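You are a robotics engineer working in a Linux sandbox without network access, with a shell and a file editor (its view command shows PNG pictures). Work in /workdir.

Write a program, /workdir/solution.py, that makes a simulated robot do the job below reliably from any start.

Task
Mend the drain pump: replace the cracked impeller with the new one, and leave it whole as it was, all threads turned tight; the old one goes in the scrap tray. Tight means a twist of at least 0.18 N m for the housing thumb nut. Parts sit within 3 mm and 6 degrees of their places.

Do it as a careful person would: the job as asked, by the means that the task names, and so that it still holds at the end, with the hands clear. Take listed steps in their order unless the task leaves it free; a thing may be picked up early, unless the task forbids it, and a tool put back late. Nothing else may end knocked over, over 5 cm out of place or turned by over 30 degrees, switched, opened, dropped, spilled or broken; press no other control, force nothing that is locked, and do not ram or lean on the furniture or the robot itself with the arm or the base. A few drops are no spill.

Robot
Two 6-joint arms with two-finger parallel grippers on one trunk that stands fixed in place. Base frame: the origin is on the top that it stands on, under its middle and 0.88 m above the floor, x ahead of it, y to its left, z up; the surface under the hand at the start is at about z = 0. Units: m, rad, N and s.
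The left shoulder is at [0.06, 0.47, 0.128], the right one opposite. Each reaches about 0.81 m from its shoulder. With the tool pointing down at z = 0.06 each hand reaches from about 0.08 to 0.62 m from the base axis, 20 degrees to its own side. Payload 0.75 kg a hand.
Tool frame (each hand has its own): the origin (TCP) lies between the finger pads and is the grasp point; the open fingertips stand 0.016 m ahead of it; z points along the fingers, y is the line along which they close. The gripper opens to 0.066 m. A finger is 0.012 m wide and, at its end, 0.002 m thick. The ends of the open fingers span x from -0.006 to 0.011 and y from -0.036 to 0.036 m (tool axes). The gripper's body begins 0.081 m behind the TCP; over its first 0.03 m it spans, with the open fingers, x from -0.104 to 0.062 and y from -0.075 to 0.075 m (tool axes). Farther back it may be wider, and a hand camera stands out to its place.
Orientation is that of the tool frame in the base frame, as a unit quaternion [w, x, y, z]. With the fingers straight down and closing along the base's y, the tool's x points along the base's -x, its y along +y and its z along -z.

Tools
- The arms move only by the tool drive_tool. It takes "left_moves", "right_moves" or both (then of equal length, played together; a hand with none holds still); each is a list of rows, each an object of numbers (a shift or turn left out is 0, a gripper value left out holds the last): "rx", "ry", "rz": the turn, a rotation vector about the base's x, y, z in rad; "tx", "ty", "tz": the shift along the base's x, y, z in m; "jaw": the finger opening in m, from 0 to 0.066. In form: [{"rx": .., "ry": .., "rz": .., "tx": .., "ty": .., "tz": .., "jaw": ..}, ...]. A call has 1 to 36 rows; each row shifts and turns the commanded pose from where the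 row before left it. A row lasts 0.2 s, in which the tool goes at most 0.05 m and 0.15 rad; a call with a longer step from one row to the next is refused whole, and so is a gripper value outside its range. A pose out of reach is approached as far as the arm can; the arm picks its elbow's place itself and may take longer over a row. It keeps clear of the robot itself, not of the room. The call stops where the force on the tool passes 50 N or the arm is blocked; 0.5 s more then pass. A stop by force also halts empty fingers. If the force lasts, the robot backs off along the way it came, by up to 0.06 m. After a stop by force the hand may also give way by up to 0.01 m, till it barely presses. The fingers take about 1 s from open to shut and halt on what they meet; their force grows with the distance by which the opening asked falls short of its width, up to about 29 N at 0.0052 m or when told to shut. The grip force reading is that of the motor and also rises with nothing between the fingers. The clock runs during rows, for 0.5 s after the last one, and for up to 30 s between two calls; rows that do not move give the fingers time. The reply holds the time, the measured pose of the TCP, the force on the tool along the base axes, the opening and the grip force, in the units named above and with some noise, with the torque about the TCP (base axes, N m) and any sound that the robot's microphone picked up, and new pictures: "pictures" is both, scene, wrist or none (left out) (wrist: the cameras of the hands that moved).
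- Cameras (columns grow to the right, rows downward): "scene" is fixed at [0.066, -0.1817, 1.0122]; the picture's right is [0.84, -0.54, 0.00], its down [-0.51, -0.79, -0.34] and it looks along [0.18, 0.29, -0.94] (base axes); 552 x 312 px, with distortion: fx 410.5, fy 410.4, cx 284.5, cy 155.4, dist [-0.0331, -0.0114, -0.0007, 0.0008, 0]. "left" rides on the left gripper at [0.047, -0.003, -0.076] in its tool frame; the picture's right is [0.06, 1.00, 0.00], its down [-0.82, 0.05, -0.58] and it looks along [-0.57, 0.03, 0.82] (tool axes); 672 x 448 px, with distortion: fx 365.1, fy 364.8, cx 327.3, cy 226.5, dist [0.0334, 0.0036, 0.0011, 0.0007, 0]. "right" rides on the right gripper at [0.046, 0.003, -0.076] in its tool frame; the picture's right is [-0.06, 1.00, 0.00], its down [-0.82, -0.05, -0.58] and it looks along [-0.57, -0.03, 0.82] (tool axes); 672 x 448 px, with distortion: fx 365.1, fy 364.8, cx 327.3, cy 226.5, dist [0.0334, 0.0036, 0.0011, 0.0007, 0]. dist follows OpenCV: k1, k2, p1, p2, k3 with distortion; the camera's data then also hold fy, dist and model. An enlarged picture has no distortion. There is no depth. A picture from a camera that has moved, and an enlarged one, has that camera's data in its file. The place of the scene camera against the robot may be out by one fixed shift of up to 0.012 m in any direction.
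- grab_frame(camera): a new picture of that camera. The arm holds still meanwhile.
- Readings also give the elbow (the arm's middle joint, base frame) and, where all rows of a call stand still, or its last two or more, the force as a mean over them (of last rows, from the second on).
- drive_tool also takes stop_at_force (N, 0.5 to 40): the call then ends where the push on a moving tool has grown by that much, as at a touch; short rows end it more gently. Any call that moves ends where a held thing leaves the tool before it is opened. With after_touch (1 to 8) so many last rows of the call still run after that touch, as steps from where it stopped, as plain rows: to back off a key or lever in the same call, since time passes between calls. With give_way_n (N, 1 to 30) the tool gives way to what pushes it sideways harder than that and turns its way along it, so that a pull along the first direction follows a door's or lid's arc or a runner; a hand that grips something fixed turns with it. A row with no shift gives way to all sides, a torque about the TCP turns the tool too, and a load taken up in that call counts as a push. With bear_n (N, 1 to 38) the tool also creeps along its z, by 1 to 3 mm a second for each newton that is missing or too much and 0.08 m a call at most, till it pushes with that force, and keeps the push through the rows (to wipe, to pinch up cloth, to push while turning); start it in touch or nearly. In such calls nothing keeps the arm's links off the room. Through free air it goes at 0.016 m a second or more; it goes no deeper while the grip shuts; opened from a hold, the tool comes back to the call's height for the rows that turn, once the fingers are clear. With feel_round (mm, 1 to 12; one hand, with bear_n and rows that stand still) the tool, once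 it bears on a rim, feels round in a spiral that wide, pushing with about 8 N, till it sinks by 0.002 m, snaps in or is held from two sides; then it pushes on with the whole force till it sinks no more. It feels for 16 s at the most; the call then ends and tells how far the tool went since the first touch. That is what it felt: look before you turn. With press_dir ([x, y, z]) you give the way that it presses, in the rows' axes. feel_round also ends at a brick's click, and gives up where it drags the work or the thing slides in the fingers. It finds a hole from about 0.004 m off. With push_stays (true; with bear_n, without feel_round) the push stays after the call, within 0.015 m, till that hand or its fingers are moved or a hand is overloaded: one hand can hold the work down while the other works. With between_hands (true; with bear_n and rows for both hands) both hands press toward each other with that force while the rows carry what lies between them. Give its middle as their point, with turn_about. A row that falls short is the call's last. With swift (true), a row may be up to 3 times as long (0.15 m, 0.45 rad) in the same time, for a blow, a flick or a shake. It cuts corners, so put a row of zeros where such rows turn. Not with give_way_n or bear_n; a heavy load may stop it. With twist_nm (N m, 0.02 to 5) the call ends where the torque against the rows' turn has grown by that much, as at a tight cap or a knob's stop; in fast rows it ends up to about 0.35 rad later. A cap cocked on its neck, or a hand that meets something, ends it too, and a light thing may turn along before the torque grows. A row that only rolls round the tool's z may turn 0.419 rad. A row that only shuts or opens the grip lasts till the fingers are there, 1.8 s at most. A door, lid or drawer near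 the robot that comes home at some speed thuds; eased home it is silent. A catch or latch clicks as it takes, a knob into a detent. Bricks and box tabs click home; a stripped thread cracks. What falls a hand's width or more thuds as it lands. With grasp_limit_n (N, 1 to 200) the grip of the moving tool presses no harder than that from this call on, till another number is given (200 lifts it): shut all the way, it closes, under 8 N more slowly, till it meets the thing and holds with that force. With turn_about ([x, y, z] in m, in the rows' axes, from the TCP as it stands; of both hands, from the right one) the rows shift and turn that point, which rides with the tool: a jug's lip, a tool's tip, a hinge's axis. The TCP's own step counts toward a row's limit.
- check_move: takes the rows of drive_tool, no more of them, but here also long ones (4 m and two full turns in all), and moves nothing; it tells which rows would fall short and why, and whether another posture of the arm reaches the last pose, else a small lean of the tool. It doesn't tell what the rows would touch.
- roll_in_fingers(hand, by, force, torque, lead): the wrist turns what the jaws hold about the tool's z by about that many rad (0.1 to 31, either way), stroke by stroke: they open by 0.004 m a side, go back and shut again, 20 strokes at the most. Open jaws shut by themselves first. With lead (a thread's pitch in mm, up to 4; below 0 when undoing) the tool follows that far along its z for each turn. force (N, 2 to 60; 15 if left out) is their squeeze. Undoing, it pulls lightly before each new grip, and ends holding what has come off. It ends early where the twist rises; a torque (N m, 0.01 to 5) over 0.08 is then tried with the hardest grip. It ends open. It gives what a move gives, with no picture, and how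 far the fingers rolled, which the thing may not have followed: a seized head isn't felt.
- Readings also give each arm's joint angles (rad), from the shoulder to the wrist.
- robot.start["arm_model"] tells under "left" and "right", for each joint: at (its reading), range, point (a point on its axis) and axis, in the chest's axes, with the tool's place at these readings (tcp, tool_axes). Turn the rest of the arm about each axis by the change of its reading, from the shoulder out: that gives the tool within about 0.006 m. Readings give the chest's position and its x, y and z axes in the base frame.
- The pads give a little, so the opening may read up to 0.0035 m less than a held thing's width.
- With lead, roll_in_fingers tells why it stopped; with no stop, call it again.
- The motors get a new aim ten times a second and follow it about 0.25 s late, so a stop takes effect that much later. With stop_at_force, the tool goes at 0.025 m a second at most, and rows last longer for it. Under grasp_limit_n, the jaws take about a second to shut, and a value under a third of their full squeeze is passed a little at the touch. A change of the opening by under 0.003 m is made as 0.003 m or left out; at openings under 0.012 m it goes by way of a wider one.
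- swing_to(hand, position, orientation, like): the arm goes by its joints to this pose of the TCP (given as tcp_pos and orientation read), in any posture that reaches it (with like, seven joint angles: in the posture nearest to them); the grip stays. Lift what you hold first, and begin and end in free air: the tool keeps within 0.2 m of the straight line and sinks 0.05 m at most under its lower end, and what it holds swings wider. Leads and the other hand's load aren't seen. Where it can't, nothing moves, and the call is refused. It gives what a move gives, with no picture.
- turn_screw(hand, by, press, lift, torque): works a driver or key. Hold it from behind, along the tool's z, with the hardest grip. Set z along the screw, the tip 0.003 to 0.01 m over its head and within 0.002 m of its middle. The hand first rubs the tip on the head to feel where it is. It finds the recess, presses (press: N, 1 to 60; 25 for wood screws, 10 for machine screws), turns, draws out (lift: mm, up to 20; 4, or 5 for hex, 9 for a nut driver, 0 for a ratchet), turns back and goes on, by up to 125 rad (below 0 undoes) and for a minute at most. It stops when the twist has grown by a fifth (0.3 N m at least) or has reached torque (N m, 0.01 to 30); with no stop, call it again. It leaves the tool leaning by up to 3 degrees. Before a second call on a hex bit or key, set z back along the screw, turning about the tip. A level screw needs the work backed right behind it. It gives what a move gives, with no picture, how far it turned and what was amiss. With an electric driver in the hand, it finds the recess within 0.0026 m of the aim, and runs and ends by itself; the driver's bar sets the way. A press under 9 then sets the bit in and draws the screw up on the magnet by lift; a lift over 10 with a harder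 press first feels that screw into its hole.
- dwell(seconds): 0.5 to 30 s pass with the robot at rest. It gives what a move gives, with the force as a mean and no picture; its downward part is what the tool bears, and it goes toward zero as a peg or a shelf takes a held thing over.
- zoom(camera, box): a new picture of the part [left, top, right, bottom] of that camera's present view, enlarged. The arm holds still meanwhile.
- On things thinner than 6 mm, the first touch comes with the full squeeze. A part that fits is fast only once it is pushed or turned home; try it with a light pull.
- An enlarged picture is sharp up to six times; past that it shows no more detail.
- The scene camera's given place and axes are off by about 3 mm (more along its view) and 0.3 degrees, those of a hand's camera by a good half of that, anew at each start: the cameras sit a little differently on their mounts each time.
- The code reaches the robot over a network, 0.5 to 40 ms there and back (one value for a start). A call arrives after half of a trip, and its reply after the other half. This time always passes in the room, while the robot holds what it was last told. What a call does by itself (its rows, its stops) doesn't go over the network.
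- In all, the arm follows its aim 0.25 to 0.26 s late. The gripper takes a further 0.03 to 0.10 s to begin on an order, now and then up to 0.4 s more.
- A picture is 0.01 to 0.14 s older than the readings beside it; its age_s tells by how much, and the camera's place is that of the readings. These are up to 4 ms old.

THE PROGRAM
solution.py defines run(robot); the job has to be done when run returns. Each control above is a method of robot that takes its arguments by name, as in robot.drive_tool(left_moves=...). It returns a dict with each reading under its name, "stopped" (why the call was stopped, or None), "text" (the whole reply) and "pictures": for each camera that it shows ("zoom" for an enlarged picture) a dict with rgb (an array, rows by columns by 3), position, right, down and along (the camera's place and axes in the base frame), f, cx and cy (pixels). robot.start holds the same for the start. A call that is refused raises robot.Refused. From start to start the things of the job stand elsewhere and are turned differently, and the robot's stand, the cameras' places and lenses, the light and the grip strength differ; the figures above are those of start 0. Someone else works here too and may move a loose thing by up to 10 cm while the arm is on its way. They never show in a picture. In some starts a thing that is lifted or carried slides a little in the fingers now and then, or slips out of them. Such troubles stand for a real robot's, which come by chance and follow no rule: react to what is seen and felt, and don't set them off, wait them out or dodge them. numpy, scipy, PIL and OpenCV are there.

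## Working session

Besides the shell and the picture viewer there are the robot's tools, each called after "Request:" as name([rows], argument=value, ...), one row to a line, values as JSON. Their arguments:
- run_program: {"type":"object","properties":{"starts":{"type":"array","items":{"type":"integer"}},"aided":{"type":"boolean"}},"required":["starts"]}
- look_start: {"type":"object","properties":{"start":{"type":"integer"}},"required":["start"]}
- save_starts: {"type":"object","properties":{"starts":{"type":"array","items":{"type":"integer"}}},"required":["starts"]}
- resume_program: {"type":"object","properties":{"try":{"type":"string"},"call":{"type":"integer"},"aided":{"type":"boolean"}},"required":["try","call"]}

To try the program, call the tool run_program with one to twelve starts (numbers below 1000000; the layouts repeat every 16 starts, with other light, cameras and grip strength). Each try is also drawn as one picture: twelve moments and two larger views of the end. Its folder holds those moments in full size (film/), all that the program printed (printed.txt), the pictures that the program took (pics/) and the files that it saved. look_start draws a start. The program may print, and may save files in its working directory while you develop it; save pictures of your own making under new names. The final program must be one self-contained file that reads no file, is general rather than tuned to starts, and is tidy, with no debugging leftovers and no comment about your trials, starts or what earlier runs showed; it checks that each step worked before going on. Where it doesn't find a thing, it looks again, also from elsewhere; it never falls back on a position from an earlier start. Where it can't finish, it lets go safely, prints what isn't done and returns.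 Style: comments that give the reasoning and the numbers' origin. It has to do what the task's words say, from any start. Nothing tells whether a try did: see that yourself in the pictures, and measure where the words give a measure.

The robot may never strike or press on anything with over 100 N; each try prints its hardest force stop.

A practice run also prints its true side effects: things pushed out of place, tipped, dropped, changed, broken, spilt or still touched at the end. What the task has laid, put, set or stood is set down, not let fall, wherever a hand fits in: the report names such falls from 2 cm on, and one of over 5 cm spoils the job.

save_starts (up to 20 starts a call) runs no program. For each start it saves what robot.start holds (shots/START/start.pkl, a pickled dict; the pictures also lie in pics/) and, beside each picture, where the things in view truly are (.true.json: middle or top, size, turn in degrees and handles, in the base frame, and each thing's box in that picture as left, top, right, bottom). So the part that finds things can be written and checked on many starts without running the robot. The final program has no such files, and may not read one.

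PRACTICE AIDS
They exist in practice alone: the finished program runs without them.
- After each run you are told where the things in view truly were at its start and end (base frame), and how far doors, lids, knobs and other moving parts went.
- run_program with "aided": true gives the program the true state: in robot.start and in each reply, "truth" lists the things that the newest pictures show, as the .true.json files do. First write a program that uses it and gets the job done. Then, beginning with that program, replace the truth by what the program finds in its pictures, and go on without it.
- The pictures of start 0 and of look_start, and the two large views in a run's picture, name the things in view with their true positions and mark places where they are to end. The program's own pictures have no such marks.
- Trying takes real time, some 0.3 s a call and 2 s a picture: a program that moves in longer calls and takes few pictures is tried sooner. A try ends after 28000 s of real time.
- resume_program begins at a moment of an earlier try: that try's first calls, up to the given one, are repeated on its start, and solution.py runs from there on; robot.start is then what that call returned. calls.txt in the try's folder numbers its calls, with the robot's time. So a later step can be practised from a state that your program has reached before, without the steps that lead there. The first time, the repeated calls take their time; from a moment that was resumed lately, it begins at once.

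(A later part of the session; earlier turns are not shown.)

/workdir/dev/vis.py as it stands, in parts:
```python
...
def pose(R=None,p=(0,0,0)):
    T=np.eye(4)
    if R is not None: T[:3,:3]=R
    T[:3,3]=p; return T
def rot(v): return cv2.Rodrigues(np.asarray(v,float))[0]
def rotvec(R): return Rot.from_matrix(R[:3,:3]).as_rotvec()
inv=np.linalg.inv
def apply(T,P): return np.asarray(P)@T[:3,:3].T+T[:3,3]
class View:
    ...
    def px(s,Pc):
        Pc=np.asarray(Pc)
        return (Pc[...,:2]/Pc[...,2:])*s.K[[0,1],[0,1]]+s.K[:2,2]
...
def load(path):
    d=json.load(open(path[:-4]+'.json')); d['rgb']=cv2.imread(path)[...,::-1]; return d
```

View /workdir/pics/m1.png

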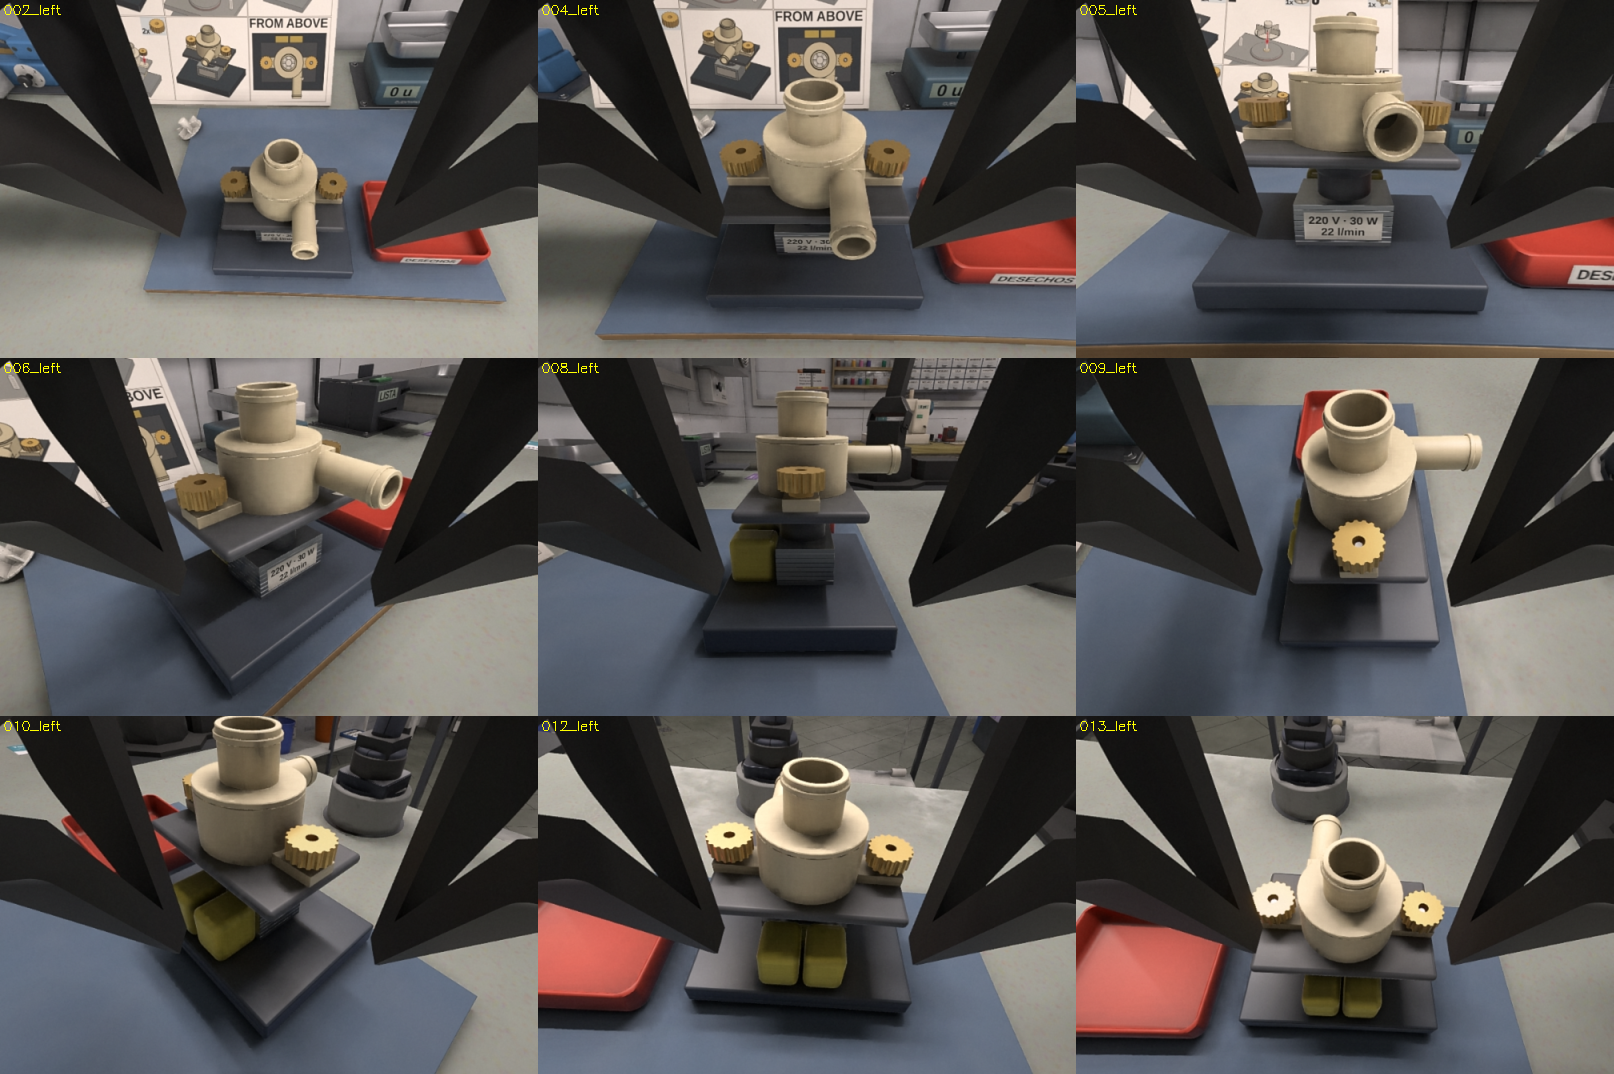

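View /workdir/pics/m2.png

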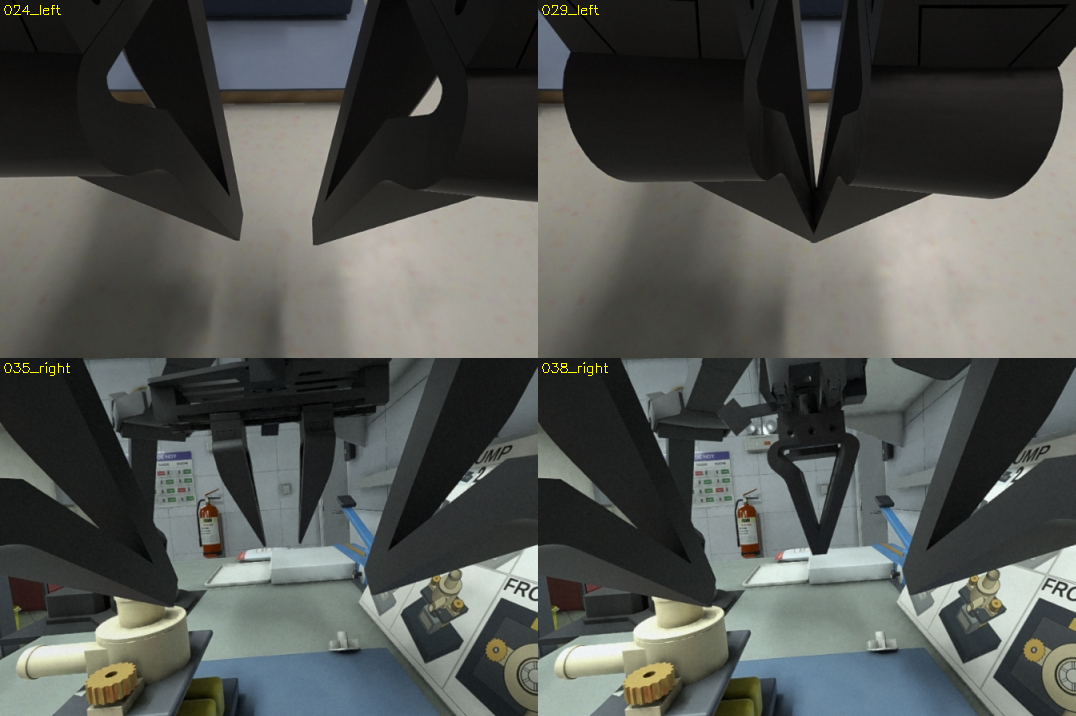

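```bash
cd /workdir && cat >> dev/vis.py <<'E'

class Cyl:
    """Cylinder along z of its frame T."""
    def __init__(s,r,z0,z1,T=None,edges='tbs',solid=True,tag=''):
        s.r,s.z0,s.z1,s.T,s.kinds,s.solid,s.tag=r,z0,z1,np.eye(4) if T is None else T,edges,solid,tag
        s.Ti=inv(s.T)
    def edges(s,eye,step):
        e=apply(s.Ti,eye); P=[];D=[];N=[]
        n=max(14,int(2*np.pi*round(s.r/.004+.3)*.004/step)); a=np.arange(n)*2*np.pi/n
        c=np.c_[np.cos(a),np.sin(a),0*a]; t=np.c_[-np.sin(a),np.cos(a),0*a]
        for k,z in (('t',s.z1),('b',s.z0)):
            if k in s.kinds: P.append(c*s.r+[0,0,z]);D.append(t);N+=[s.tag+k]*n
        if 's' in s.kinds:
            d=np.hypot(e[0],e[1]); h=np.arccos(min(1,s.r/d)); m=max(2,int(round((s.z1-s.z0)/.004+.3)*.004/step))
            z=s.z0+(s.z1-s.z0)*(np.arange(m)+.5)/m
            if d>1.2*s.r:
              for b in np.arctan2(e[1],e[0])+np.array([h,-h]):
                P.append(np.c_[s.r*np.cos(b)+0*z,s.r*np.sin(b)+0*z,z]);D.append(np.tile([0,0,1.],(m,1)));N+=[s.tag+'s']*m
        if not P: return np.zeros((0,3)),np.zeros((0,3)),[]
        return apply(s.T,np.vstack(P)),np.vstack(D)@s.T[:3,:3].T,N
    def hides(s,P,eye,eps=0.0003):
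        if not s.solid: return np.zeros(len(P),bool)
        p=apply(s.Ti,P); d=apply(s.Ti,eye)-p
        a=d[:,0]**2+d[:,1]**2+1e-15; b=p[:,0]*d[:,0]+p[:,1]*d[:,1]; c=p[:,0]**2+p[:,1]**2-(s.r-eps)**2
        q=b*b-a*c; w=np.sqrt(np.maximum(q,0))
        dz=np.where(abs(d[:,2])<1e-9,1e-9,d[:,2])
        u=(s.z0+eps-p[:,2])/dz; v=(s.z1-eps-p[:,2])/dz
        return (q>0)&(np.maximum(np.maximum((-b-w)/a,np.minimum(u,v)),0)<np.minimum((-b+w)/a,np.maximum(u,v)))
class Box:
    def __init__(s,lo,hi,bevel=0,edges='tbs',tag='',crease=False):
        s.lo,s.hi,s.bevel,s.kinds,s.tag,s.crease=np.array(lo,float),np.array(hi,float),bevel,edges,tag,crease
    def edges(s,eye,step):
        P=[];D=[];N=[]; E=np.eye(3)
        mid=(s.lo+s.hi)/2; half=(s.hi-s.lo)/2-s.bevel
        for i in range(3):
            j,k=(i+1)%3,(i+2)%3
            m=max(2,int(round(2*half[i]/.008+.3)*.008/step)); t=((np.arange(m)+.5)/m*2-1)*half[i]
            for a in(-1,1):
                for b in(-1,1):
                    o=a*E[j]+b*E[k]
                    kind='s' if i==2 else 't' if o[2]>0 else 'b'
                    c=mid+o*half; v=eye-c
                    front=int(a*v[j]>0)+int(b*v[k]>0)
                    if kind not in s.kinds or front==0 or (front==2 and not s.crease): continue
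                    n=np.cross(v,E[i]); n*=np.sign(n@o)/np.linalg.norm(n)
                    if front==2: n=o*.707
                    P.append(c+n*s.bevel+t[:,None]*E[i]);D.append(np.tile(E[i],(m,1)));N+=[s.tag+kind]*m
        if not P: return np.zeros((0,3)),np.zeros((0,3)),[]
        return np.vstack(P),np.vstack(D),N
    def hides(s,P,eye,eps=0.0003):
        d=eye-P; d=np.where(abs(d)<1e-9,1e-9,d); e=eps+.4*s.bevel
        u=(s.lo+e-P)/d; v=(s.hi-e-P)/d
        return np.maximum(np.minimum(u,v).max(1),0)<np.maximum(u,v).min(1)
def outline(model,eye,step=0.002,cull=True):
    e=[m.edges(eye,step) for m in model]
    P=np.vstack([x[0] for x in e]);D=np.vstack([x[1] for x in e]);N=np.array(sum([x[2] for x in e],[]))
    ok=np.ones(len(P),bool)
    if cull:
        for m in model: ok&=~m.hides(P,eye)
    return P,D,N,ok
def normals(v,C,P,D):
    Pc=apply(C,P); uv=v.px(Pc); t=v.px(Pc+1e-4*D@C[:3,:3].T)-uv
    t/=np.linalg.norm(t,axis=1,keepdims=True)+1e-12
    return Pc,uv,np.c_[-t[:,1],t[:,0]]
def profiles(v,uv,n,rng,st=0.5):
    s=np.arange(-rng-1,rng+1+1e-6,st); t=np.c_[n[:,1],-n[:,0]]; acc=0
    for k in(-1.5,0,1.5):
        q=(uv[:,None]+s[None,:,None]*n[:,None]+k*t[:,None]).astype(np.float32)
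        acc=acc+cv2.remap(v.img,q[...,0],q[...,1],cv2.INTER_LINEAR,borderMode=cv2.BORDER_REPLICATE)
    g=np.linalg.norm(acc[:,2:]-acc[:,:-2],axis=2)/(3*2*st*1.732)
    return s[1:-1],g
def peaks(v,uv,n,rng,thr=2.0):
    s,g=profiles(v,uv,n,rng)
    pk=(g[:,1:-1]>=g[:,2:])&(g[:,1:-1]>g[:,:-2])&(g[:,1:-1]>thr)
    sc=np.where(pk,np.sqrt(g[:,1:-1])*np.exp(-.5*(s[1:-1]/(.7*rng))**2),0)
    i=sc.argmax(1)+1; r=np.arange(len(g))
    a,b,c=g[r,i-1],g[r,i],g[r,i+1]
    off=s[i]+(s[1]-s[0])*np.clip(.5*(a-c)/(a-2*b+c-1e-9),-.5,.5)
    return off,np.where(sc.max(1)>0,b,0)
def inside(v,uv):
    h,w=v.rgb.shape[:2]
    ok=(uv[:,0]>4)&(uv[:,0]<w-5)&(uv[:,1]>4)&(uv[:,1]<h-5)
    if hasattr(v,'mask'):
        i=np.clip(uv,0,[w-1,h-1]).astype(int); ok&=v.mask[i[:,1],i[:,0]]==0
    return ok
def refine(v,model,C,ranges=(12,8,6,4,3,2,2)):
    for rng in ranges:
        P,D,N,ok=outline(model,inv(C)[:3,3]); Pc,uv,n=normals(v,C,P,D); ok&=inside(v,uv)
        P,uv,n=P[ok],uv[ok],n[ok]
        off,g=peaks(v,uv,n,rng); q=uv+off[:,None]*n; w0=g/(g+6)
        for it in range(5):
            Pc=apply(C,P); r=((q-v.px(Pc))*n).sum(1)
            Jt=np.c_[n,-(n*Pc[:,:2]).sum(1)/Pc[:,2]]*v.f/Pc[:,2:]
            J=np.c_[Jt,np.cross(Pc-C[:3,3],Jt)]
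            w=w0/(1+(r/(rng*.25))**2)
            x=np.linalg.solve((J.T*w)@J+np.diag([1e3]*3+[10]*3),(J.T*w)@r)
            C=pose(rot(x[3:])@C[:3,:3],C[:3,3]+x[:3])
    return C,np.mean((abs(r)<1)&(g>0))
def draw(v,model,C,sc=2,step=0.002,im=None,col=(0,255,0)):
    if im is None: im=cv2.resize(v.rgb[...,::-1],None,fx=sc,fy=sc,interpolation=cv2.INTER_CUBIC)
    P,D,N,ok=outline(model,inv(C)[:3,3],step); uv=v.px(apply(C,P)); ok&=inside(v,uv)
    for u in uv[ok]: cv2.circle(im,tuple(np.round(((u+.5)*sc-.5)*16).astype(int)),16,col,-1,cv2.LINE_AA,4)
    return im
E
cat > dev/fit0.py <<'E'
from vis import *
import pickle,glob
par=dict(bx=.055,by=.075,bz=-.068,bb=.002,px=.038,py=.058,pz=-.006,pb=.001,rb=.031,hb=.036,hl=.033,rn=.015,rt=.015,ri=.0125,rbead=.016,zb=.056,ex=.010,ey=.057,ez=.007,oy=-.019,oz=.023,ro=.0095,roi=.0075,rob=.0105,xob=.066,ox=.071,rnut=.012,znut=.011,rh=.003,top=.062,ntop=.021)
def mk(p):
    class A:pass
    a=A();a.__dict__.update(p)
    O=pose(rot([0,-np.pi/2,0]),[0,a.oy,a.oz])
    m=[Box([-a.bx,-a.by,-.082],[a.bx,a.by,a.bz],a.bb,tag='base'),Box([-a.px,-a.py,a.pz],[a.px,a.py,0],a.pb,tag='plate'),
       Box([-.026,-.034,-.068],[.054,.034,-.025],edges=''),
       Cyl(a.rb,0,a.hb,tag='body'),Cyl(a.rn,a.hb,.054,edges='bs',tag='neck'),Cyl(a.rt,.05,a.top,edges='t',tag='rim'),Cyl(a.ri,.05,a.top,edges='t',solid=False,tag='bore'),
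       Cyl(a.rbead,a.zb-.001,a.zb+.001,edges='s',tag='bead'),
       Box([-a.ex,-a.ey,0],[a.ex,a.ey,a.ez],.0003,tag='ear',crease=True),
       Cyl(a.ro,.03,.063,O,edges='s',tag='out'),Cyl(a.ro,0,a.ox,O,edges='t',tag='oend'),Cyl(a.roi,.06,a.ox,O,edges='t',solid=False,tag='obore'),Cyl(a.rob,a.xob-.001,a.xob+.001,O,edges='s',tag='obead')]
    for y in(-.047,.047):
        T=pose(None,[0,y,0]); m+=[Cyl(a.rnut,a.znut,a.ntop,T,tag='nut'),Cyl(a.rh,.01,a.ntop,T,edges='t',solid=False,tag='hole'),Cyl(.007,.007,.012,T,edges='')]
    return m
def fmask(v):
    m=np.zeros((448,672),np.uint8)
    for poly in ([(0,0),(152,0),(240,262),(230,305),(0,240)],[(672,0),(565,0),(457,270),(463,320),(672,275)]):
        cv2.fillPoly(m,[np.array(poly)],1)
    v.mask=m[::-1,::-1]
def coarse(v,model,C):
    g=cv2.GaussianBlur(v.img,(0,0),1.2); gx=cv2.Sobel(g,-1,1,0)/8; gy=cv2.Sobel(g,-1,0,1)/8
    maps=[cv2.GaussianBlur(np.minimum(np.linalg.norm(gx*np.cos(a)+gy*np.sin(a),axis=2),12)-np.minimum(np.linalg.norm(-gx*np.sin(a)+gy*np.cos(a),axis=2),12),(0,0),1.5)*(v.mask==0) for a in np.arange(8)*np.pi/8]
    maps=np.pad(np.array(maps),((0,0),(300,300),(300,300)))
    best=(-1e9,)
    P,D,N,ok=outline(model,inv(C)[:3,3],.004);P,D=P[ok],D[ok]
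    for s in(.92,.96,1,1.04,1.08):
      for yaw in (-.06,0,.06):
        C2=pose(C[:3,:3]@rot([0,0,yaw]),C[:3,3]*s); Pc,uv,n=normals(v,C2,P,D)
        k=np.round(np.arctan2(n[:,1],n[:,0])/np.pi*8).astype(int)%8; u=np.round(uv).astype(int)+300
        acc=sum(maps[kk,y-60:y+61,x-60:x+61] for kk,(x,y) in zip(k,u) if 60<=x<1200 and 60<=y<980)
        i=np.unravel_index(acc.argmax(),acc.shape)
        if acc.max()>best[0]: best=(acc.max(),pose(None,np.r_[(np.array(i[::-1])-60)/v.f*C2[2,3],0])@C2)
    return best[1]
if __name__=='__main__':
    fs=sorted(glob.glob('../runs/004_start0/pics/*left.png'))[1:11]+[f'../runs/003_start0/pics/0{k}_left.png' for k in('07','08','09','10','12','14')]
    W=pose(None,[.25,.055,.094]); vs=[];Cs=[]
    for f in fs:
        v=View(load(f)); fmask(v); C=coarse(v,mk(par),inv(v.T)@W); C,sc=refine(v,mk(par),C); vs.append(v);Cs.append(C); print(f,sc)
    keys=[k for k in par if k not in('top','hl','zb','xob')]
    for outer,rng in enumerate((5,4,3,3,2,2,2)):
        obs=[]
        for i,v in enumerate(vs):
            Cs[i],sc=refine(v,mk(par),Cs[i],(rng,rng))
        H=np.zeros((len(keys),)*2);b=np.zeros(len(keys))
        for v,C in zip(vs,Cs):
            eye=inv(C)[:3,3]
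            P,D,N,ok=outline(mk(par),eye); Pc,uv,n=normals(v,C,P,D); ok&=inside(v,uv)
            off,g=peaks(v,uv,n,rng); w=ok*g/(g+6)/(1+(off/(rng*.3))**2)
            Jt=np.c_[n,-(n*Pc[:,:2]).sum(1)/Pc[:,2]]*v.f/Pc[:,2:]; J=np.c_[Jt,np.cross(Pc-C[:3,3],Jt)]
            A=[]
            for k in keys:
                P2=outline(mk({**par,k:par[k]+1e-7}),eye,cull=False)[0]
                A.append((((P2-P)/1e-7)@C[:3,:3].T*Jt).sum(1))
            A=np.array(A).T; M=np.linalg.solve((J.T*w)@J,J.T*w); A=A-J@(M@A); r=off-J@(M@off)
            H+=(A.T*w)@A;b+=(A.T*w)@r
        x=np.linalg.solve(H+np.eye(len(keys))*3e6,b)
        for k,d in zip(keys,x): par[k]+=d*1.3
    print({k:round(v*1000,2) for k,v in par.items()})
    ims=[]
    for f,v,C in zip(fs,vs,Cs):
        C,sc=refine(v,mk(par),C,(2,2)); Tc=W@inv(C); E=Tc@inv(v.T)
        tcp=v.T[:3,3]+v.T[:3,:3]@np.array([0,-.0054,.089])
        print(f[-12:],round(sc,2),'tcp',tcp.round(3),'err mm',((apply(E,tcp)-tcp)*1000).round(1),'deg',np.degrees(rotvec(E)).round(2))
        ims.append(draw(v,mk(par),C)[::-1,::-1][60:860,350:1050])
    cv2.imwrite('../pics/m1.png',np.vstack([np.hstack([ims[1],ims[2]]),np.hstack([ims[4],ims[15]])]))
    pickle.dump(par,open('par.pkl','wb'))
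E
cd dev && time python3 fit0.py
```

```text
../runs/004_start0/pics/002_left.png 0.7351648351648352
../runs/004_start0/pics/004_left.png 0.6393244873341375
../runs/004_start0/pics/005_left.png 0.530690537084399
../runs/004_start0/pics/006_left.png 0.5205128205128206
../runs/004_start0/pics/008_left.png 0.6585051546391752
../runs/004_start0/pics/009_left.png 0.5027932960893855
../runs/004_start0/pics/010_left.png 0.6905405405405406
../runs/004_start0/pics/012_left.png 0.69921875
../runs/004_start0/pics/013_left.png 0.6387832699619772
../runs/004_start0/pics/014_left.png 0.5788834951456311
../runs/003_start0/pics/007_left.png 0.6219081272084805
../runs/003_start0/pics/008_left.png 0.5955882352941176
../runs/003_start0/pics/009_left.png 0.5844827586206897
../runs/003_start0/pics/010_left.png 0.5412371134020618
../runs/003_start0/pics/012_left.png 0.673697270471464
../runs/003_start0/pics/014_left.png 0.6302294197031039
{'bx': np.float64(54.29), 'by': np.float64(74.73), 'bz': np.float64(-62.51), 'bb': np.float64(0.33), 'px': np.float64(38.14), 'py': np.float64(58.14), 'pz': np.float64(-7.55), 'pb': np.float64(3.49), 'rb': np.float64(31.02), 'hb': np.float64(35.85), 'hl': 33.0, 'rn': np.float64(15.83), 'rt': np.float64(15.99), 'ri': np.float64(12.85), 'rbead': np.float64(16.97), 'zb': 56.0, 'ex': np.float64(10.08), 'ey': np.float64(57.12), 'ez': np.float64(7.06), 'oy': np.float64(-18.56), 'oz': np.float64(19.34), 'ro': np.float64(10.05), 'roi': np.float64(7.46), 'rob': np.float64(11.09), 'xob': 66.0, 'ox': np.float64(71.26), 'rnut': np.float64(12.9), 'znut': np.float64(10.93), 'rh': np.float64(3.11), 'top': 62.0, 'ntop': np.float64(20.9)}
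002_left.png 0.89 tcp [0.13  0.057 0.26 ] err mm [ 3.  -1.4  2.9] deg [ 0.95 -2.67 -1.51]
004_left.png 0.88 tcp [0.161 0.056 0.159] err mm [ 1.6 -2.   4.6] deg [ 1.   -2.62 -2.52]
005_left.png 0.8 tcp [0.16  0.057 0.093] err mm [-2.1 -5.1  5.4] deg [ 0.83 -3.18 -3.31]
006_left.png 0.66 tcp [0.167 0.121 0.118] err mm [ 0.8 -1.4  5.5] deg [ 0.96 -2.17 -3.34]
008_left.png 0.88 tcp [0.247 0.181 0.105] err mm [-1.9  0.7 -2.6] deg [ 1.6  -2.28 -3.36]
009_left.png 0.86 tcp [0.248 0.135 0.158] err mm [ 4.5 -0.5  2.4] deg [ 1.57 -2.5  -2.61]
010_left.png 0.89 tcp [0.305 0.135 0.129] err mm [ 3.4  0.3 -0.3] deg [ 1.82 -2.24 -2.88]
012_left.png 0.9 tcp [0.33  0.06  0.148] err mm [ 2.6 -2.7  1. ] deg [ 1.49 -2.45 -1.9 ]
013_left.png 0.89 tcp [0.3   0.056 0.191] err mm [ 2.7 -3.6  1.9] deg [ 1.37 -2.19 -1.84]
014_left.png 0.89 tcp [0.251 0.131 0.216] err mm [ 5.  -0.5  2.3] deg [ 1.44 -2.45 -2.13]
007_left.png 0.71 tcp [0.181 0.058 0.218] err mm [9.8 0.7 5.9] deg [ 1.36 -0.31 -2.06]
008_left.png 0.82 tcp [0.247 0.059 0.188] err mm [-0.5 -0.6  2.8] deg [ 1.51 -2.73 -2.2 ]
009_left.png 0.61 tcp [0.257 0.056 0.197] err mm [ 4.3  1.7 -2.7] deg [ 0.88 -0.91 -1.94]
010_left.png 0.87 tcp [0.251 0.131 0.186] err mm [ 4.9 -1.   2.1] deg [ 1.65 -2.3  -1.87]
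012_left.png 0.92 tcp [0.247 0.201 0.13 ] err mm [ 1.   0.1 -0.7] deg [ 2.98 -2.61 -3.37]
014_left.png 0.82 tcp [0.247 0.11  0.159] err mm [4.4 1.8 3.1] deg [ 1.51 -2.58 -2.41]
real	0m14.488s
user	0m20.130s
sys	0m0.543s
```

View /workdir/pics/m1.png

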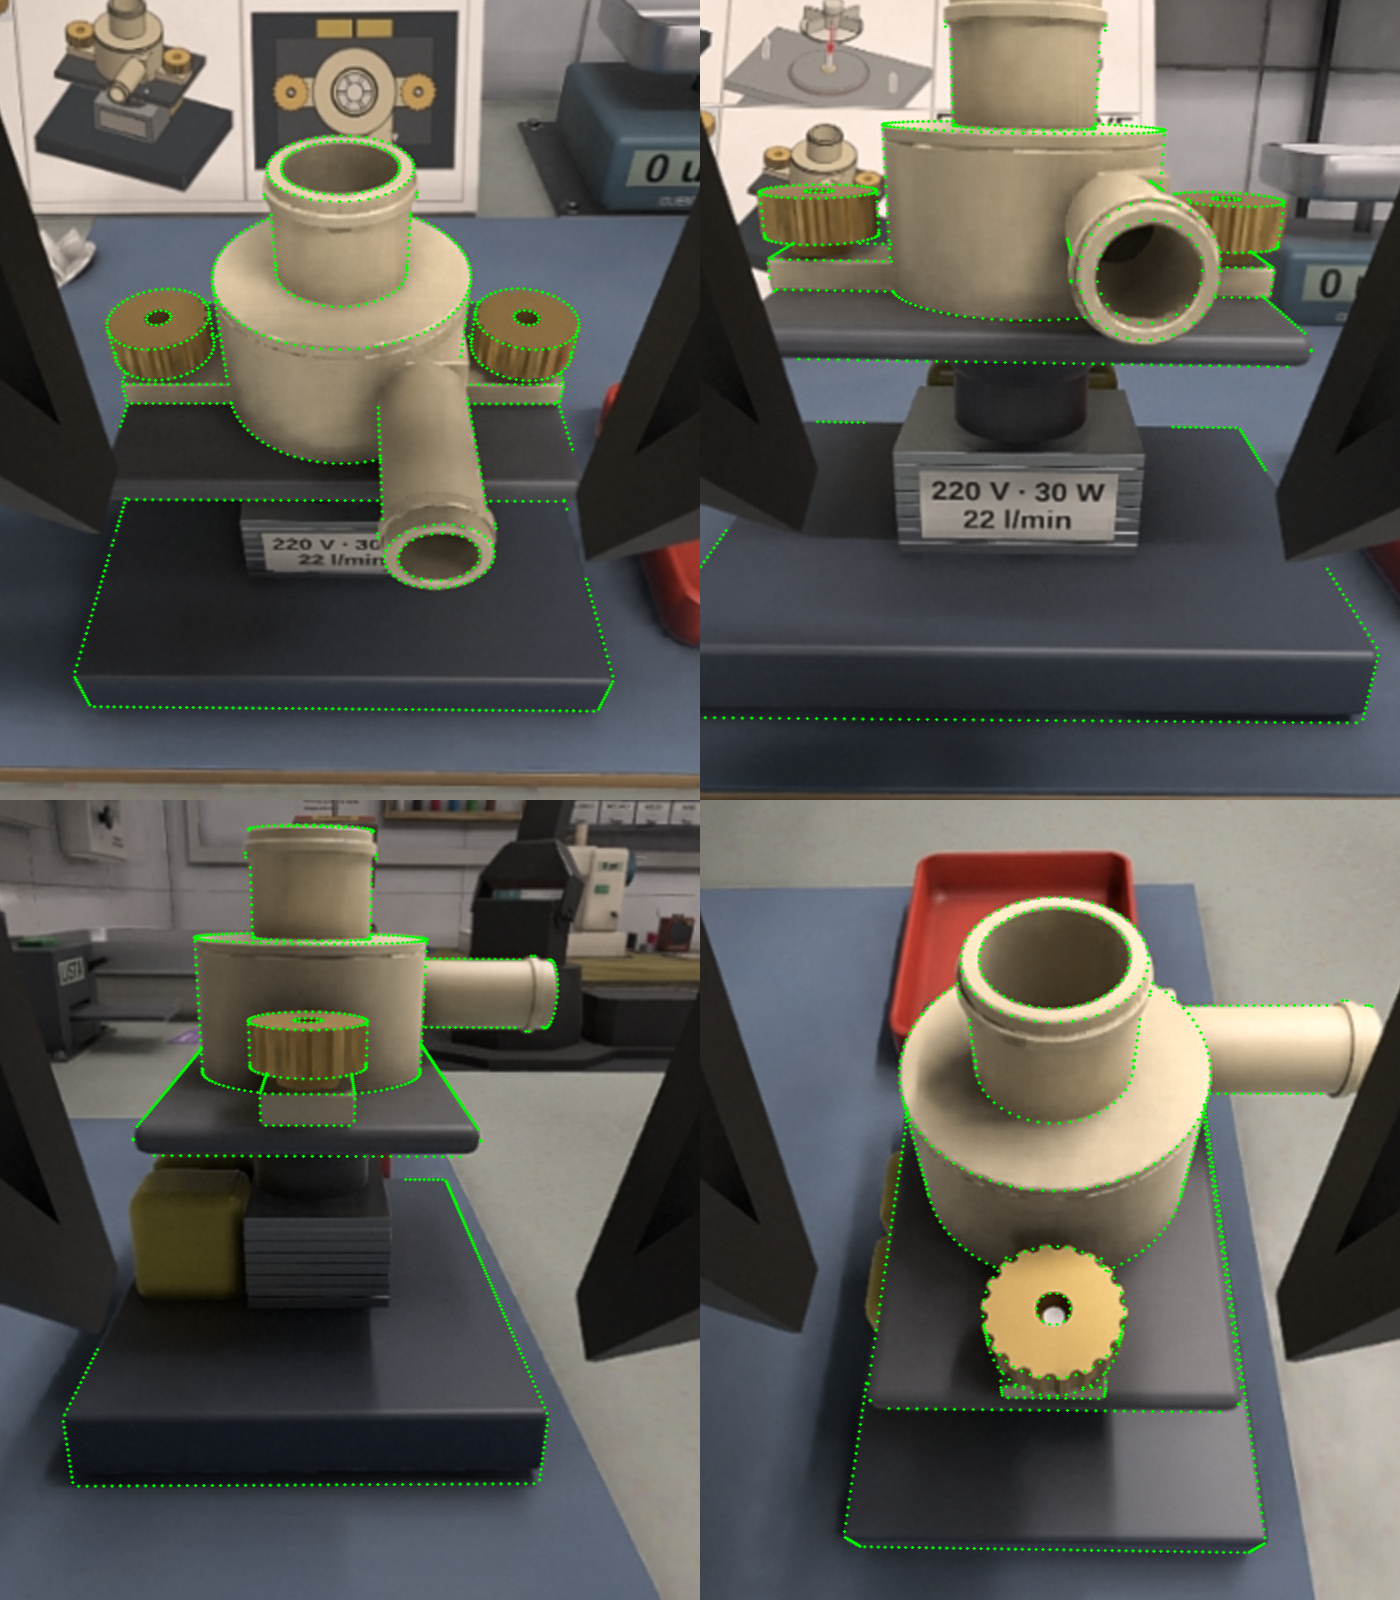

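```bash
cd /workdir && cat > dev/arm.py <<'E'
from vis import *
np.set_printoptions(suppress=True,linewidth=200)
DOWN=np.diag([-1.,1,-1])
def down(yaw=0,pitch=0): return rot([0,0,np.radians(yaw)])@rot([0,np.radians(pitch),0])@DOWN
def twist(A,B): return np.r_[B[:3,3]-A[:3,3],rotvec(B[:3,:3]@A[:3,:3].T)]
def moved(A,x): return pose(rot(x[3:])@A[:3,:3],A[:3,3]+x[:3])
def show(x): return f'{(x[:3]*1000).round(1)}mm {np.degrees(x[3:]).round(1)}d'
class Arm:
    def __init__(s,robot,h):
        s.robot,s.h=robot,h; s.take(robot.start); s.cmd=s.T.copy()
        import pickle
        s.model=robot.start['arm_model'][h] if 'arm_model' in robot.start else pickle.load(open('/workdir/shots/0/start.pkl','rb'))['arm_model'][h]
    def take(s,r):
        h=s.h; q=r[h+'_orientation']; s.r=r
        s.T=pose(Rot.from_quat([*q[1:],q[0]]).as_matrix(),r[h+'_tcp_pos'])
        s.q=np.array(r[h+'_joint angles']); s.w=np.r_[r[h+'_ft_force'],r[h+'_wrist_torque']]
        s.width=r[h+'_gripper_width']; s.grip=r[h+'_grasp_force']
        return r
    def chain(s,q=None):
        q=s.q if q is None else q
        m=s.model; A=np.eye(4); ax=[];pt=[]
        for i in (0,1,3,4,5,6):
            a=np.array(m['axis'][i]);a/=np.linalg.norm(a);p=np.array(m['point'][i])
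            ax.append(A[:3,:3]@a);pt.append(apply(A,p)); R=rot(a*(q[i]-m['at'][i])); A=A@pose(R,p-R@p)
        tcp=apply(A,m['tcp'])
        return tcp,np.array([np.r_[np.cross(a,tcp-p),a] for a,p in zip(ax,pt)]).T
    def rows(s,A,B,lin=.03,ang=.12,n=None):
        x=twist(A,B); n=n or int(max(1,np.ceil(np.linalg.norm(x[:3])/lin),np.ceil(np.linalg.norm(x[3:])/ang)))
        return [dict(zip(['tx','ty','tz','rx','ry','rz'],map(float,x/n))) for _ in range(n)]
    def drive(s,rows,**k):
        return s.take(s.robot.drive_tool(**{s.h+'_moves':rows},**k))
    def go(s,B,jaw=None,rest=0,lin=.03,ang=.12,**k):
        rows=s.rows(s.cmd,B,lin,ang)+[{} for _ in range(rest)]
        if jaw is not None: rows[0]['jaw']=jaw
        s.cmd=B.copy(); return s.drive(rows,**k)
    def lag(s):
        return np.linalg.solve(s.chain()[1],twist(s.T,s.cmd))
E
cat > solution.py <<'E'
import sys
sys.path.insert(0,'/workdir/dev')
from arm import *
def run(robot):
    L=Arm(robot,'left');R=Arm(robot,'right')
    R.go(pose(down(),[0.25,-0.3,0.3]))
    L.go(pose(down(-90),[0.25,0.11,0.17]))
    print(robot.check_move(left_moves=[{'tz':0.01},{'tx':1.0}]))
    T0=L.T.copy(); J=L.chain()[1]
    print(L.chain()[0]+[0,0,.128],L.T[:3,3]); print(J.round(3))
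    st=np.array([1,1,1,2,2,2])*0.002
    for sg in [1]*10+[-1]*16+[4,-4,8,-8,12,-12,0,0]:
        L.go(moved(L.cmd,J@(sg*st)))
        print(sg,'q',(np.linalg.solve(J,twist(T0,L.T))*1000).round(1),'lag',(L.lag()*1000).round(1),'tau',(J.T@L.w).round(2))
E
```

```text
(no output)
```

Request:
run_program(starts=[0,3], aided=true)

```text
start 0: the program ran to its end; ended at 30 s after 37 calls; force stops 0; side effects: none; picture: runs/005_start0/film.png
truly, at the start (base frame, m): pump housing middle [0.23, 0.055, 0.125], turned -90.0 degrees; new impeller middle [0.436, 0.214, 0.02], turned -155.0 degrees; housing thumb nut middle [0.25, 0.102, 0.108], turned -90.0 degrees; housing thumb nut middle [0.25, 0.008, 0.108], turned -90.0 degrees; cracked impeller middle [0.25, 0.055, 0.113], turned -90.0 degrees; drainer scrap top [0.265, -0.105, 0.016], turned -90.0 degrees; scrap tray middle [0.265, -0.105, 0.024], turned -90.0 degrees; drain pump motor middle [0.25, 0.055, 0.064], turned -90.0 degrees; sponge middle [0.459, -0.065, 0.556]; drain pump work board middle [0.335, 0.016, 0.006], turned -90.0 degrees; order card middle [0.46, 0.036, 0.541], turned -180.0 degrees; drain pump leaflet middle [0.605, 0.186, 0.133], turned -90.0 degrees; counter zero key middle [0.507, -0.192, 0.033], slid to -0.0 (shut 0.0, open 0.003); token counter switch middle [0.5, -0.227, 0.029], turned to -0.0 degrees (shut 0.0, open 40.0); token counter weighing pan middle [0.585, -0.174, 0.085], slid to 0.0 (shut -0.002, open 0.024); ink pad middle [0.605, -0.083, 0.548], turned -88.0 degrees
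truly, at the end (base frame, m): pump housing middle [0.23, 0.055, 0.125], turned -90.0 degrees; new impeller middle [0.436, 0.214, 0.02], turned -155.0 degrees; housing thumb nut middle [0.25, 0.102, 0.108], turned -90.0 degrees; housing thumb nut middle [0.25, 0.008, 0.108], turned -90.0 degrees; cracked impeller middle [0.25, 0.055, 0.113], turned -90.0 degrees; drainer scrap top [0.265, -0.105, 0.016], turned -90.0 degrees; drain pump motor middle [0.25, 0.055, 0.064], turned -90.0 degrees; drain pump work board middle [0.335, 0.016, 0.006], turned -90.0 degrees; scrap tray middle [0.265, -0.105, 0.024], turned -90.0 degrees; drain pump leaflet middle [0.605, 0.186, 0.133], turned -90.0 degrees; token counter switch middle [0.5, -0.227, 0.029], turned to -0.0 degrees (shut 0.0, open 40.0); print key middle [0.518, -0.474, 0.098], slid to -0.0 (shut 0.0, open 0.003); wash card middle [0.246, -0.535, 0.001], turned -175.0 degrees; folded tea towel middle [0.55, -0.254, 0.548], turned -89.0 degrees; counter zero key middle [0.507, -0.192, 0.033], slid to -0.0 (shut 0.0, open 0.003); wash card middle [0.376, -0.524, 0.001], turned -98.0 degrees
truly, parts that move: counter zero key slides from 0 (shut) to 3 (open) mm: -0 at the start, -0 to -0 on the way, -0 at the end; token counter switch turns from 0 (shut) to 40 (open) degrees: -0 at the start, -0 to -0 on the way, -0 at the end; token counter weighing pan slides from -2 (shut) to 24 (open) mm: 0 at the start, 0 to 0 on the way, 0 at the end; print key slides from 0 (shut) to 3 (open) mm: -0 at the start, -0 to -0 on the way, -0 at the end
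8.6 -14.5   7.9] tau [-0.41  0.89  1.35 -0.11  0.6   0.11]
-1 q [18.5 21.  24.2 22.3 21.  11.1] lag [  6.7  -5.   -6.8 -21.5 -17.    9.1] tau [0.08 0.82 1.64 0.12 0.75 0.06]
-1 q [18.6 21.3 23.1 21.8 19.9 11.3] lag [  4.7  -7.5  -7.7 -25.3 -19.6   5.3] tau [0.47 0.97 1.54 0.26 0.65 0.04]
-1 q [16.2 21.3 22.3 17.5 13.5  8. ] lag [  5.1  -9.6  -8.5 -25.1 -17.6   4.8] tau [0.17 0.88 1.29 0.19 0.52 0.11]
-1 q [14.3 21.3 20.7 13.2  8.3 -1.9] lag [  4.9 -11.7  -8.4 -24.6 -16.8  10.6] tau [0.34 1.49 1.71 0.19 0.5  0.05]
-1 q [13.3 21.1 18.5  7.6  6.1 -5. ] lag [  3.9 -13.5  -8.  -23.  -18.8   9.7] tau [0.41 1.06 1.33 0.25 0.48 0.09]
-1 q [13.4 22.6 11.6 -1.7  1.7 -3.6] lag [  1.9 -16.8  -2.9 -18.  -18.8   4.5] tau [ 0.08  1.12  0.41  0.1  -0.24  0.03]
-1 q [  7.4  20.9  12.9  -0.1  -6.6 -12.8] lag [  5.9 -17.2  -5.9 -23.4 -14.8   9.8] tau [ 0.17  1.17  0.68  0.11 -0.1   0.07]
-1 q [  6.3  22.    7.   -3.3  -5.  -13.4] lag [  5.  -20.2  -1.9 -24.3 -20.6   6.5] tau [ 0.09  1.05  0.84  0.12 -0.    0.07]
-1 q [  5.7  19.6   4.4 -12.5  -9.8 -12.8] lag [  3.6 -19.6  -1.2 -19.1 -20.1   1.9] tau [ 0.23  1.14  0.21  0.2  -0.41  0.05]
-1 q [  1.6  20.6   3.1 -13.1 -11.2 -25.3] lag [  5.6 -22.7  -1.6 -22.2 -22.9  10.4] tau [ 0.14  1.42  0.86  0.09 -0.07  0.07]
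-1 q [ -2.3  15.8   2.1 -12.8 -18.  -29.3] lag [  7.5 -19.9  -2.5 -26.5 -20.5  10.5] tau [0.16 1.41 1.16 0.16 0.13 0.07]
-1 q [ -2.4  12.6   2.7 -21.5 -23.2 -31.1] lag [  5.6 -18.4  -5.2 -21.9 -19.3   8.3] tau [ 0.13  1.29  0.66  0.14 -0.16  0.06]
4 q [ -2.8  12.4   2.4 -11.6 -11.1 -25.6] lag [ 14.1 -10.    2.3 -15.8 -14.6  18.4] tau [-0.27  0.58 -0.04 -0.25 -0.39 -0.11]
-4 q [ -3.   12.5  -0.2 -18.4 -17.  -34.8] lag [  6.1 -18.4  -2.4 -24.8 -25.6  12. ] tau [0.23 1.58 1.45 0.17 0.28 0.07]
8 q [  1.9  12.4   3.1   7.7   3.2 -13.4] lag [ 17.3  -1.6   8.9 -18.9 -12.8  21.7] tau [-0.1  -0.44 -1.08 -0.16 -0.62 -0.14]
-8 q [ -1.5  12.1  -0.6 -19.  -18.1 -31.8] lag [  4.7 -17.8  -1.9 -24.5 -24.5   9.1] tau [0.46 1.21 1.   0.31 0.13 0.06]
12 q [10.7 13.8  8.7 21.7 20.9  9.3] lag [ 16.4   5.4  10.4 -16.2 -14.2  14.2] tau [ 0.19 -1.15 -0.91  0.03 -0.13 -0.06]
-12 q [ -4.3  14.1  -1.  -16.5 -18.3 -35. ] lag [  7.5 -20.1  -1.4 -26.8 -24.3  12.3] tau [-0.14  1.4   1.03  0.07  0.05  0.1 ]
0 q [ -3.5  15.9  -3.2 -21.5 -20.6 -33.6] lag [  6.7 -21.8   0.8 -21.9 -22.   10.8] tau [-0.08  1.03  0.63  0.05 -0.04  0.1 ]
0 q [ -3.5  15.9  -3.2 -21.5 -20.6 -33.6] lag [  6.7 -21.8   0.8 -21.9 -22.   10.8] tau [0.58 0.89 0.59 0.39 0.   0.13]

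start 3: the program ran to its end; ended at 30 s after 37 calls; force stops 0; side effects: none; picture: runs/005_start3/film.png
truly, at the start (base frame, m): pump housing middle [0.231, 0.069, 0.12], turned -87.0 degrees; new impeller middle [0.28, 0.191, 0.019], turned -46.0 degrees; housing thumb nut middle [0.248, 0.117, 0.103], turned -87.0 degrees; housing thumb nut middle [0.253, 0.023, 0.103], turned -87.0 degrees; cracked impeller middle [0.251, 0.07, 0.108], turned -87.0 degrees; drainer scrap top [0.274, -0.089, 0.011], turned -87.0 degrees; scrap tray middle [0.274, -0.089, 0.02], turned -87.0 degrees; drain pump motor middle [0.251, 0.07, 0.059], turned -87.0 degrees; drain pump work board middle [0.338, 0.035, 0.001], turned -87.0 degrees; order card middle [0.462, 0.061, 0.537], turned -177.0 degrees; sponge middle [0.486, -0.037, 0.551]; bag of socks middle [0.561, 0.242, 0.543]; counter zero key middle [0.52, -0.164, 0.028], slid to -0.0 (shut 0.0, open 0.003); drain pump leaflet middle [0.598, 0.219, 0.128], turned -87.0 degrees; clothes peg middle [0.549, 0.091, 0.544], turned -85.0 degrees; token counter switch middle [0.515, -0.199, 0.024], turned to -0.0 degrees (shut 0.0, open 40.0)
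truly, at the end (base frame, m): pump housing middle [0.231, 0.069, 0.12], turned -87.0 degrees; new impeller middle [0.28, 0.191, 0.019], turned -46.0 degrees; housing thumb nut middle [0.248, 0.117, 0.103], turned -87.0 degrees; housing thumb nut middle [0.253, 0.023, 0.103], turned -87.0 degrees; cracked impeller middle [0.251, 0.07, 0.108], turned -87.0 degrees; drainer scrap top [0.274, -0.089, 0.011], turned -87.0 degrees; drain pump motor middle [0.251, 0.07, 0.059], turned -87.0 degrees; drain pump work board middle [0.338, 0.035, 0.001], turned -87.0 degrees; scrap tray middle [0.274, -0.089, 0.02], turned -87.0 degrees; drain pump leaflet middle [0.598, 0.219, 0.128], turned -87.0 degrees; wash card middle [0.277, -0.519, -0.004], turned -172.0 degrees; print key middle [0.546, -0.445, 0.094], slid to -0.0 (shut 0.0, open 0.003); ticket printer switch middle [0.506, -0.489, 0.073], turned to 40.0 degrees (shut 0.0, open 40.0); token counter switch middle [0.515, -0.199, 0.024], turned to -0.0 degrees (shut 0.0, open 40.0); wash card middle [0.407, -0.503, -0.004], turned -95.0 degrees; folded tea towel middle [0.567, -0.223, 0.544], turned -86.0 degrees
truly, parts that move: counter zero key slides from 0 (shut) to 3 (open) mm: -0 at the start, -0 to -0 on the way, -0 at the end; token counter switch turns from 0 (shut) to 40 (open) degrees: -0 at the start, -0 to -0 on the way, -0 at the end; print key slides from 0 (shut) to 3 (open) mm: -0 at the start, -0 to -0 on the way, -0 at the end; clothes peg jaw turns from 0 (shut) to 16 (open) degrees: -0 at the start, -0 to -0 on the way, -0 at the end; ticket printer switch turns from 0 (shut) to 40 (open) degrees: 40 at the start, 40 to 40 on the way, 40 at the end
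9.4 -11.5  11.7] tau [0.15 0.2  0.2  0.16 0.07 0.05]
-1 q [23.4 21.8 14.6 19.6 13.9 19.1] lag [  4.9 -11.8  -1.2 -18.2 -10.6   7.4] tau [-0.28  0.23 -0.8  -0.09 -0.68  0.  ]
-1 q [24.1 20.8 16.2 13.2 13.  19.3] lag [  2.2 -13.   -4.7 -16.2 -13.6   3.3] tau [-0.06  0.88  0.89  0.06  0.26  0.07]
-1 q [20.4 22.  12.9 12.1 11.4 15.8] lag [  4.  -16.2  -3.3 -18.9 -16.1   2.9] tau [-0.05  1.15  1.41  0.01  0.46  0.11]
-1 q [20.  20.9  8.5  5.9 10.4 14.8] lag [  2.4 -17.   -0.8 -16.9 -19.3  -0.1] tau [-0.12  0.87  1.3   0.08  0.42  0.12]
-1 q [19.7 21.4  4.8  2.1  8.5  5.1] lag [  0.7 -19.5   1.2 -17.  -21.7   5.6] tau [0.07 1.37 1.47 0.08 0.39 0.07]
-1 q [14.9 18.8  4.7  2.8 -7.7  0.1] lag [  3.4 -18.8  -0.4 -21.5  -9.9   6.7] tau [ 0.17  0.7  -0.6   0.11 -0.81  0.03]
-1 q [15.4 18.4  2.4 -6.7 -8.5 -0.9] lag [  0.9 -20.4   0.1 -16.1 -13.3   3.7] tau [ 0.2   0.78 -0.    0.18 -0.36  0.04]
-1 q [11.9 19.3 -0.8 -7.3 -8.  -4.3] lag [  2.4 -23.3   1.4 -19.4 -18.    3.2] tau [0.02 1.12 0.99 0.03 0.07 0.1 ]
-1 q [ 10.9  17.5  -2.6 -14.1 -12.9  -7.3] lag [  1.5 -23.4   1.3 -16.6 -17.4   2.1] tau [ 0.07  0.83  0.28  0.12 -0.17  0.07]
-1 q [  6.9  13.3  -3.8 -13.8 -20.1 -19.8] lag [  3.3 -21.    0.4 -20.8 -14.4  10.7] tau [ 0.04  1.24  0.3   0.06 -0.38  0.1 ]
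-1 q [  8.1  13.   -7.5 -21.3 -20.1 -19. ] lag [  0.1 -22.6   2.3 -17.2 -18.6   5.8] tau [0.17 1.28 1.47 0.15 0.35 0.08]
-1 q [  7.6  10.3  -9.3 -26.1 -24.6 -20.3] lag [ -1.3 -21.8   2.1 -16.4 -18.3   3.1] tau [ 0.61  0.83  0.1   0.41 -0.33  0.08]
4 q [  7.6  10.4  -9.2 -14.3 -13.6 -18.9] lag [  6.7 -13.8   9.1 -12.3 -12.4  17.6] tau [ 0.33 -0.12 -0.9   0.05 -0.66 -0.11]
-4 q [  4.9  10.2  -8.  -19.2 -23.6 -21. ] lag [  1.3 -21.7   0.9 -23.4 -19.4   4. ] tau [0.16 0.78 0.5  0.18 0.01 0.1 ]
8 q [ 8.8 11.4 -9.7  3.4  9.8 -2.9] lag [ 13.4  -6.7  17.1 -13.7 -19.4  17. ] tau [-0.63 -0.49 -0.22 -0.4   0.05 -0.05]
-8 q [  5.1  11.3 -10.5 -22.5 -19.1 -20.4] lag [  1.1 -22.8   3.3 -20.1 -23.8   3.3] tau [0.32 1.7  1.26 0.24 0.1  0.06]
12 q [19.8 10.8  7.9 16.3 13.8 14.7] lag [ 10.3   2.2   6.9 -10.1  -7.3  15. ] tau [ 0.33 -0.89 -0.91  0.07 -0.21 -0.08]
-12 q [  8.5  10.2   0.4 -25.7 -26.  -13.9] lag [ -2.3 -22.   -7.3 -16.9 -16.9  -3.3] tau [-0.03  1.63  1.11  0.06 -0.03  0.05]
0 q [  7.6  10.   -1.1 -26.8 -28.1 -14.6] lag [ -1.3 -21.7  -5.9 -15.8 -14.8  -2.6] tau [-0.2   1.26  0.69 -0.03 -0.19  0.05]
0 q [  7.6  10.   -1.1 -26.8 -28.1 -14.6] lag [ -1.3 -21.7  -5.9 -15.8 -14.8  -2.6] tau [-0.14  1.43  1.07 -0.01 -0.    0.07]
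```

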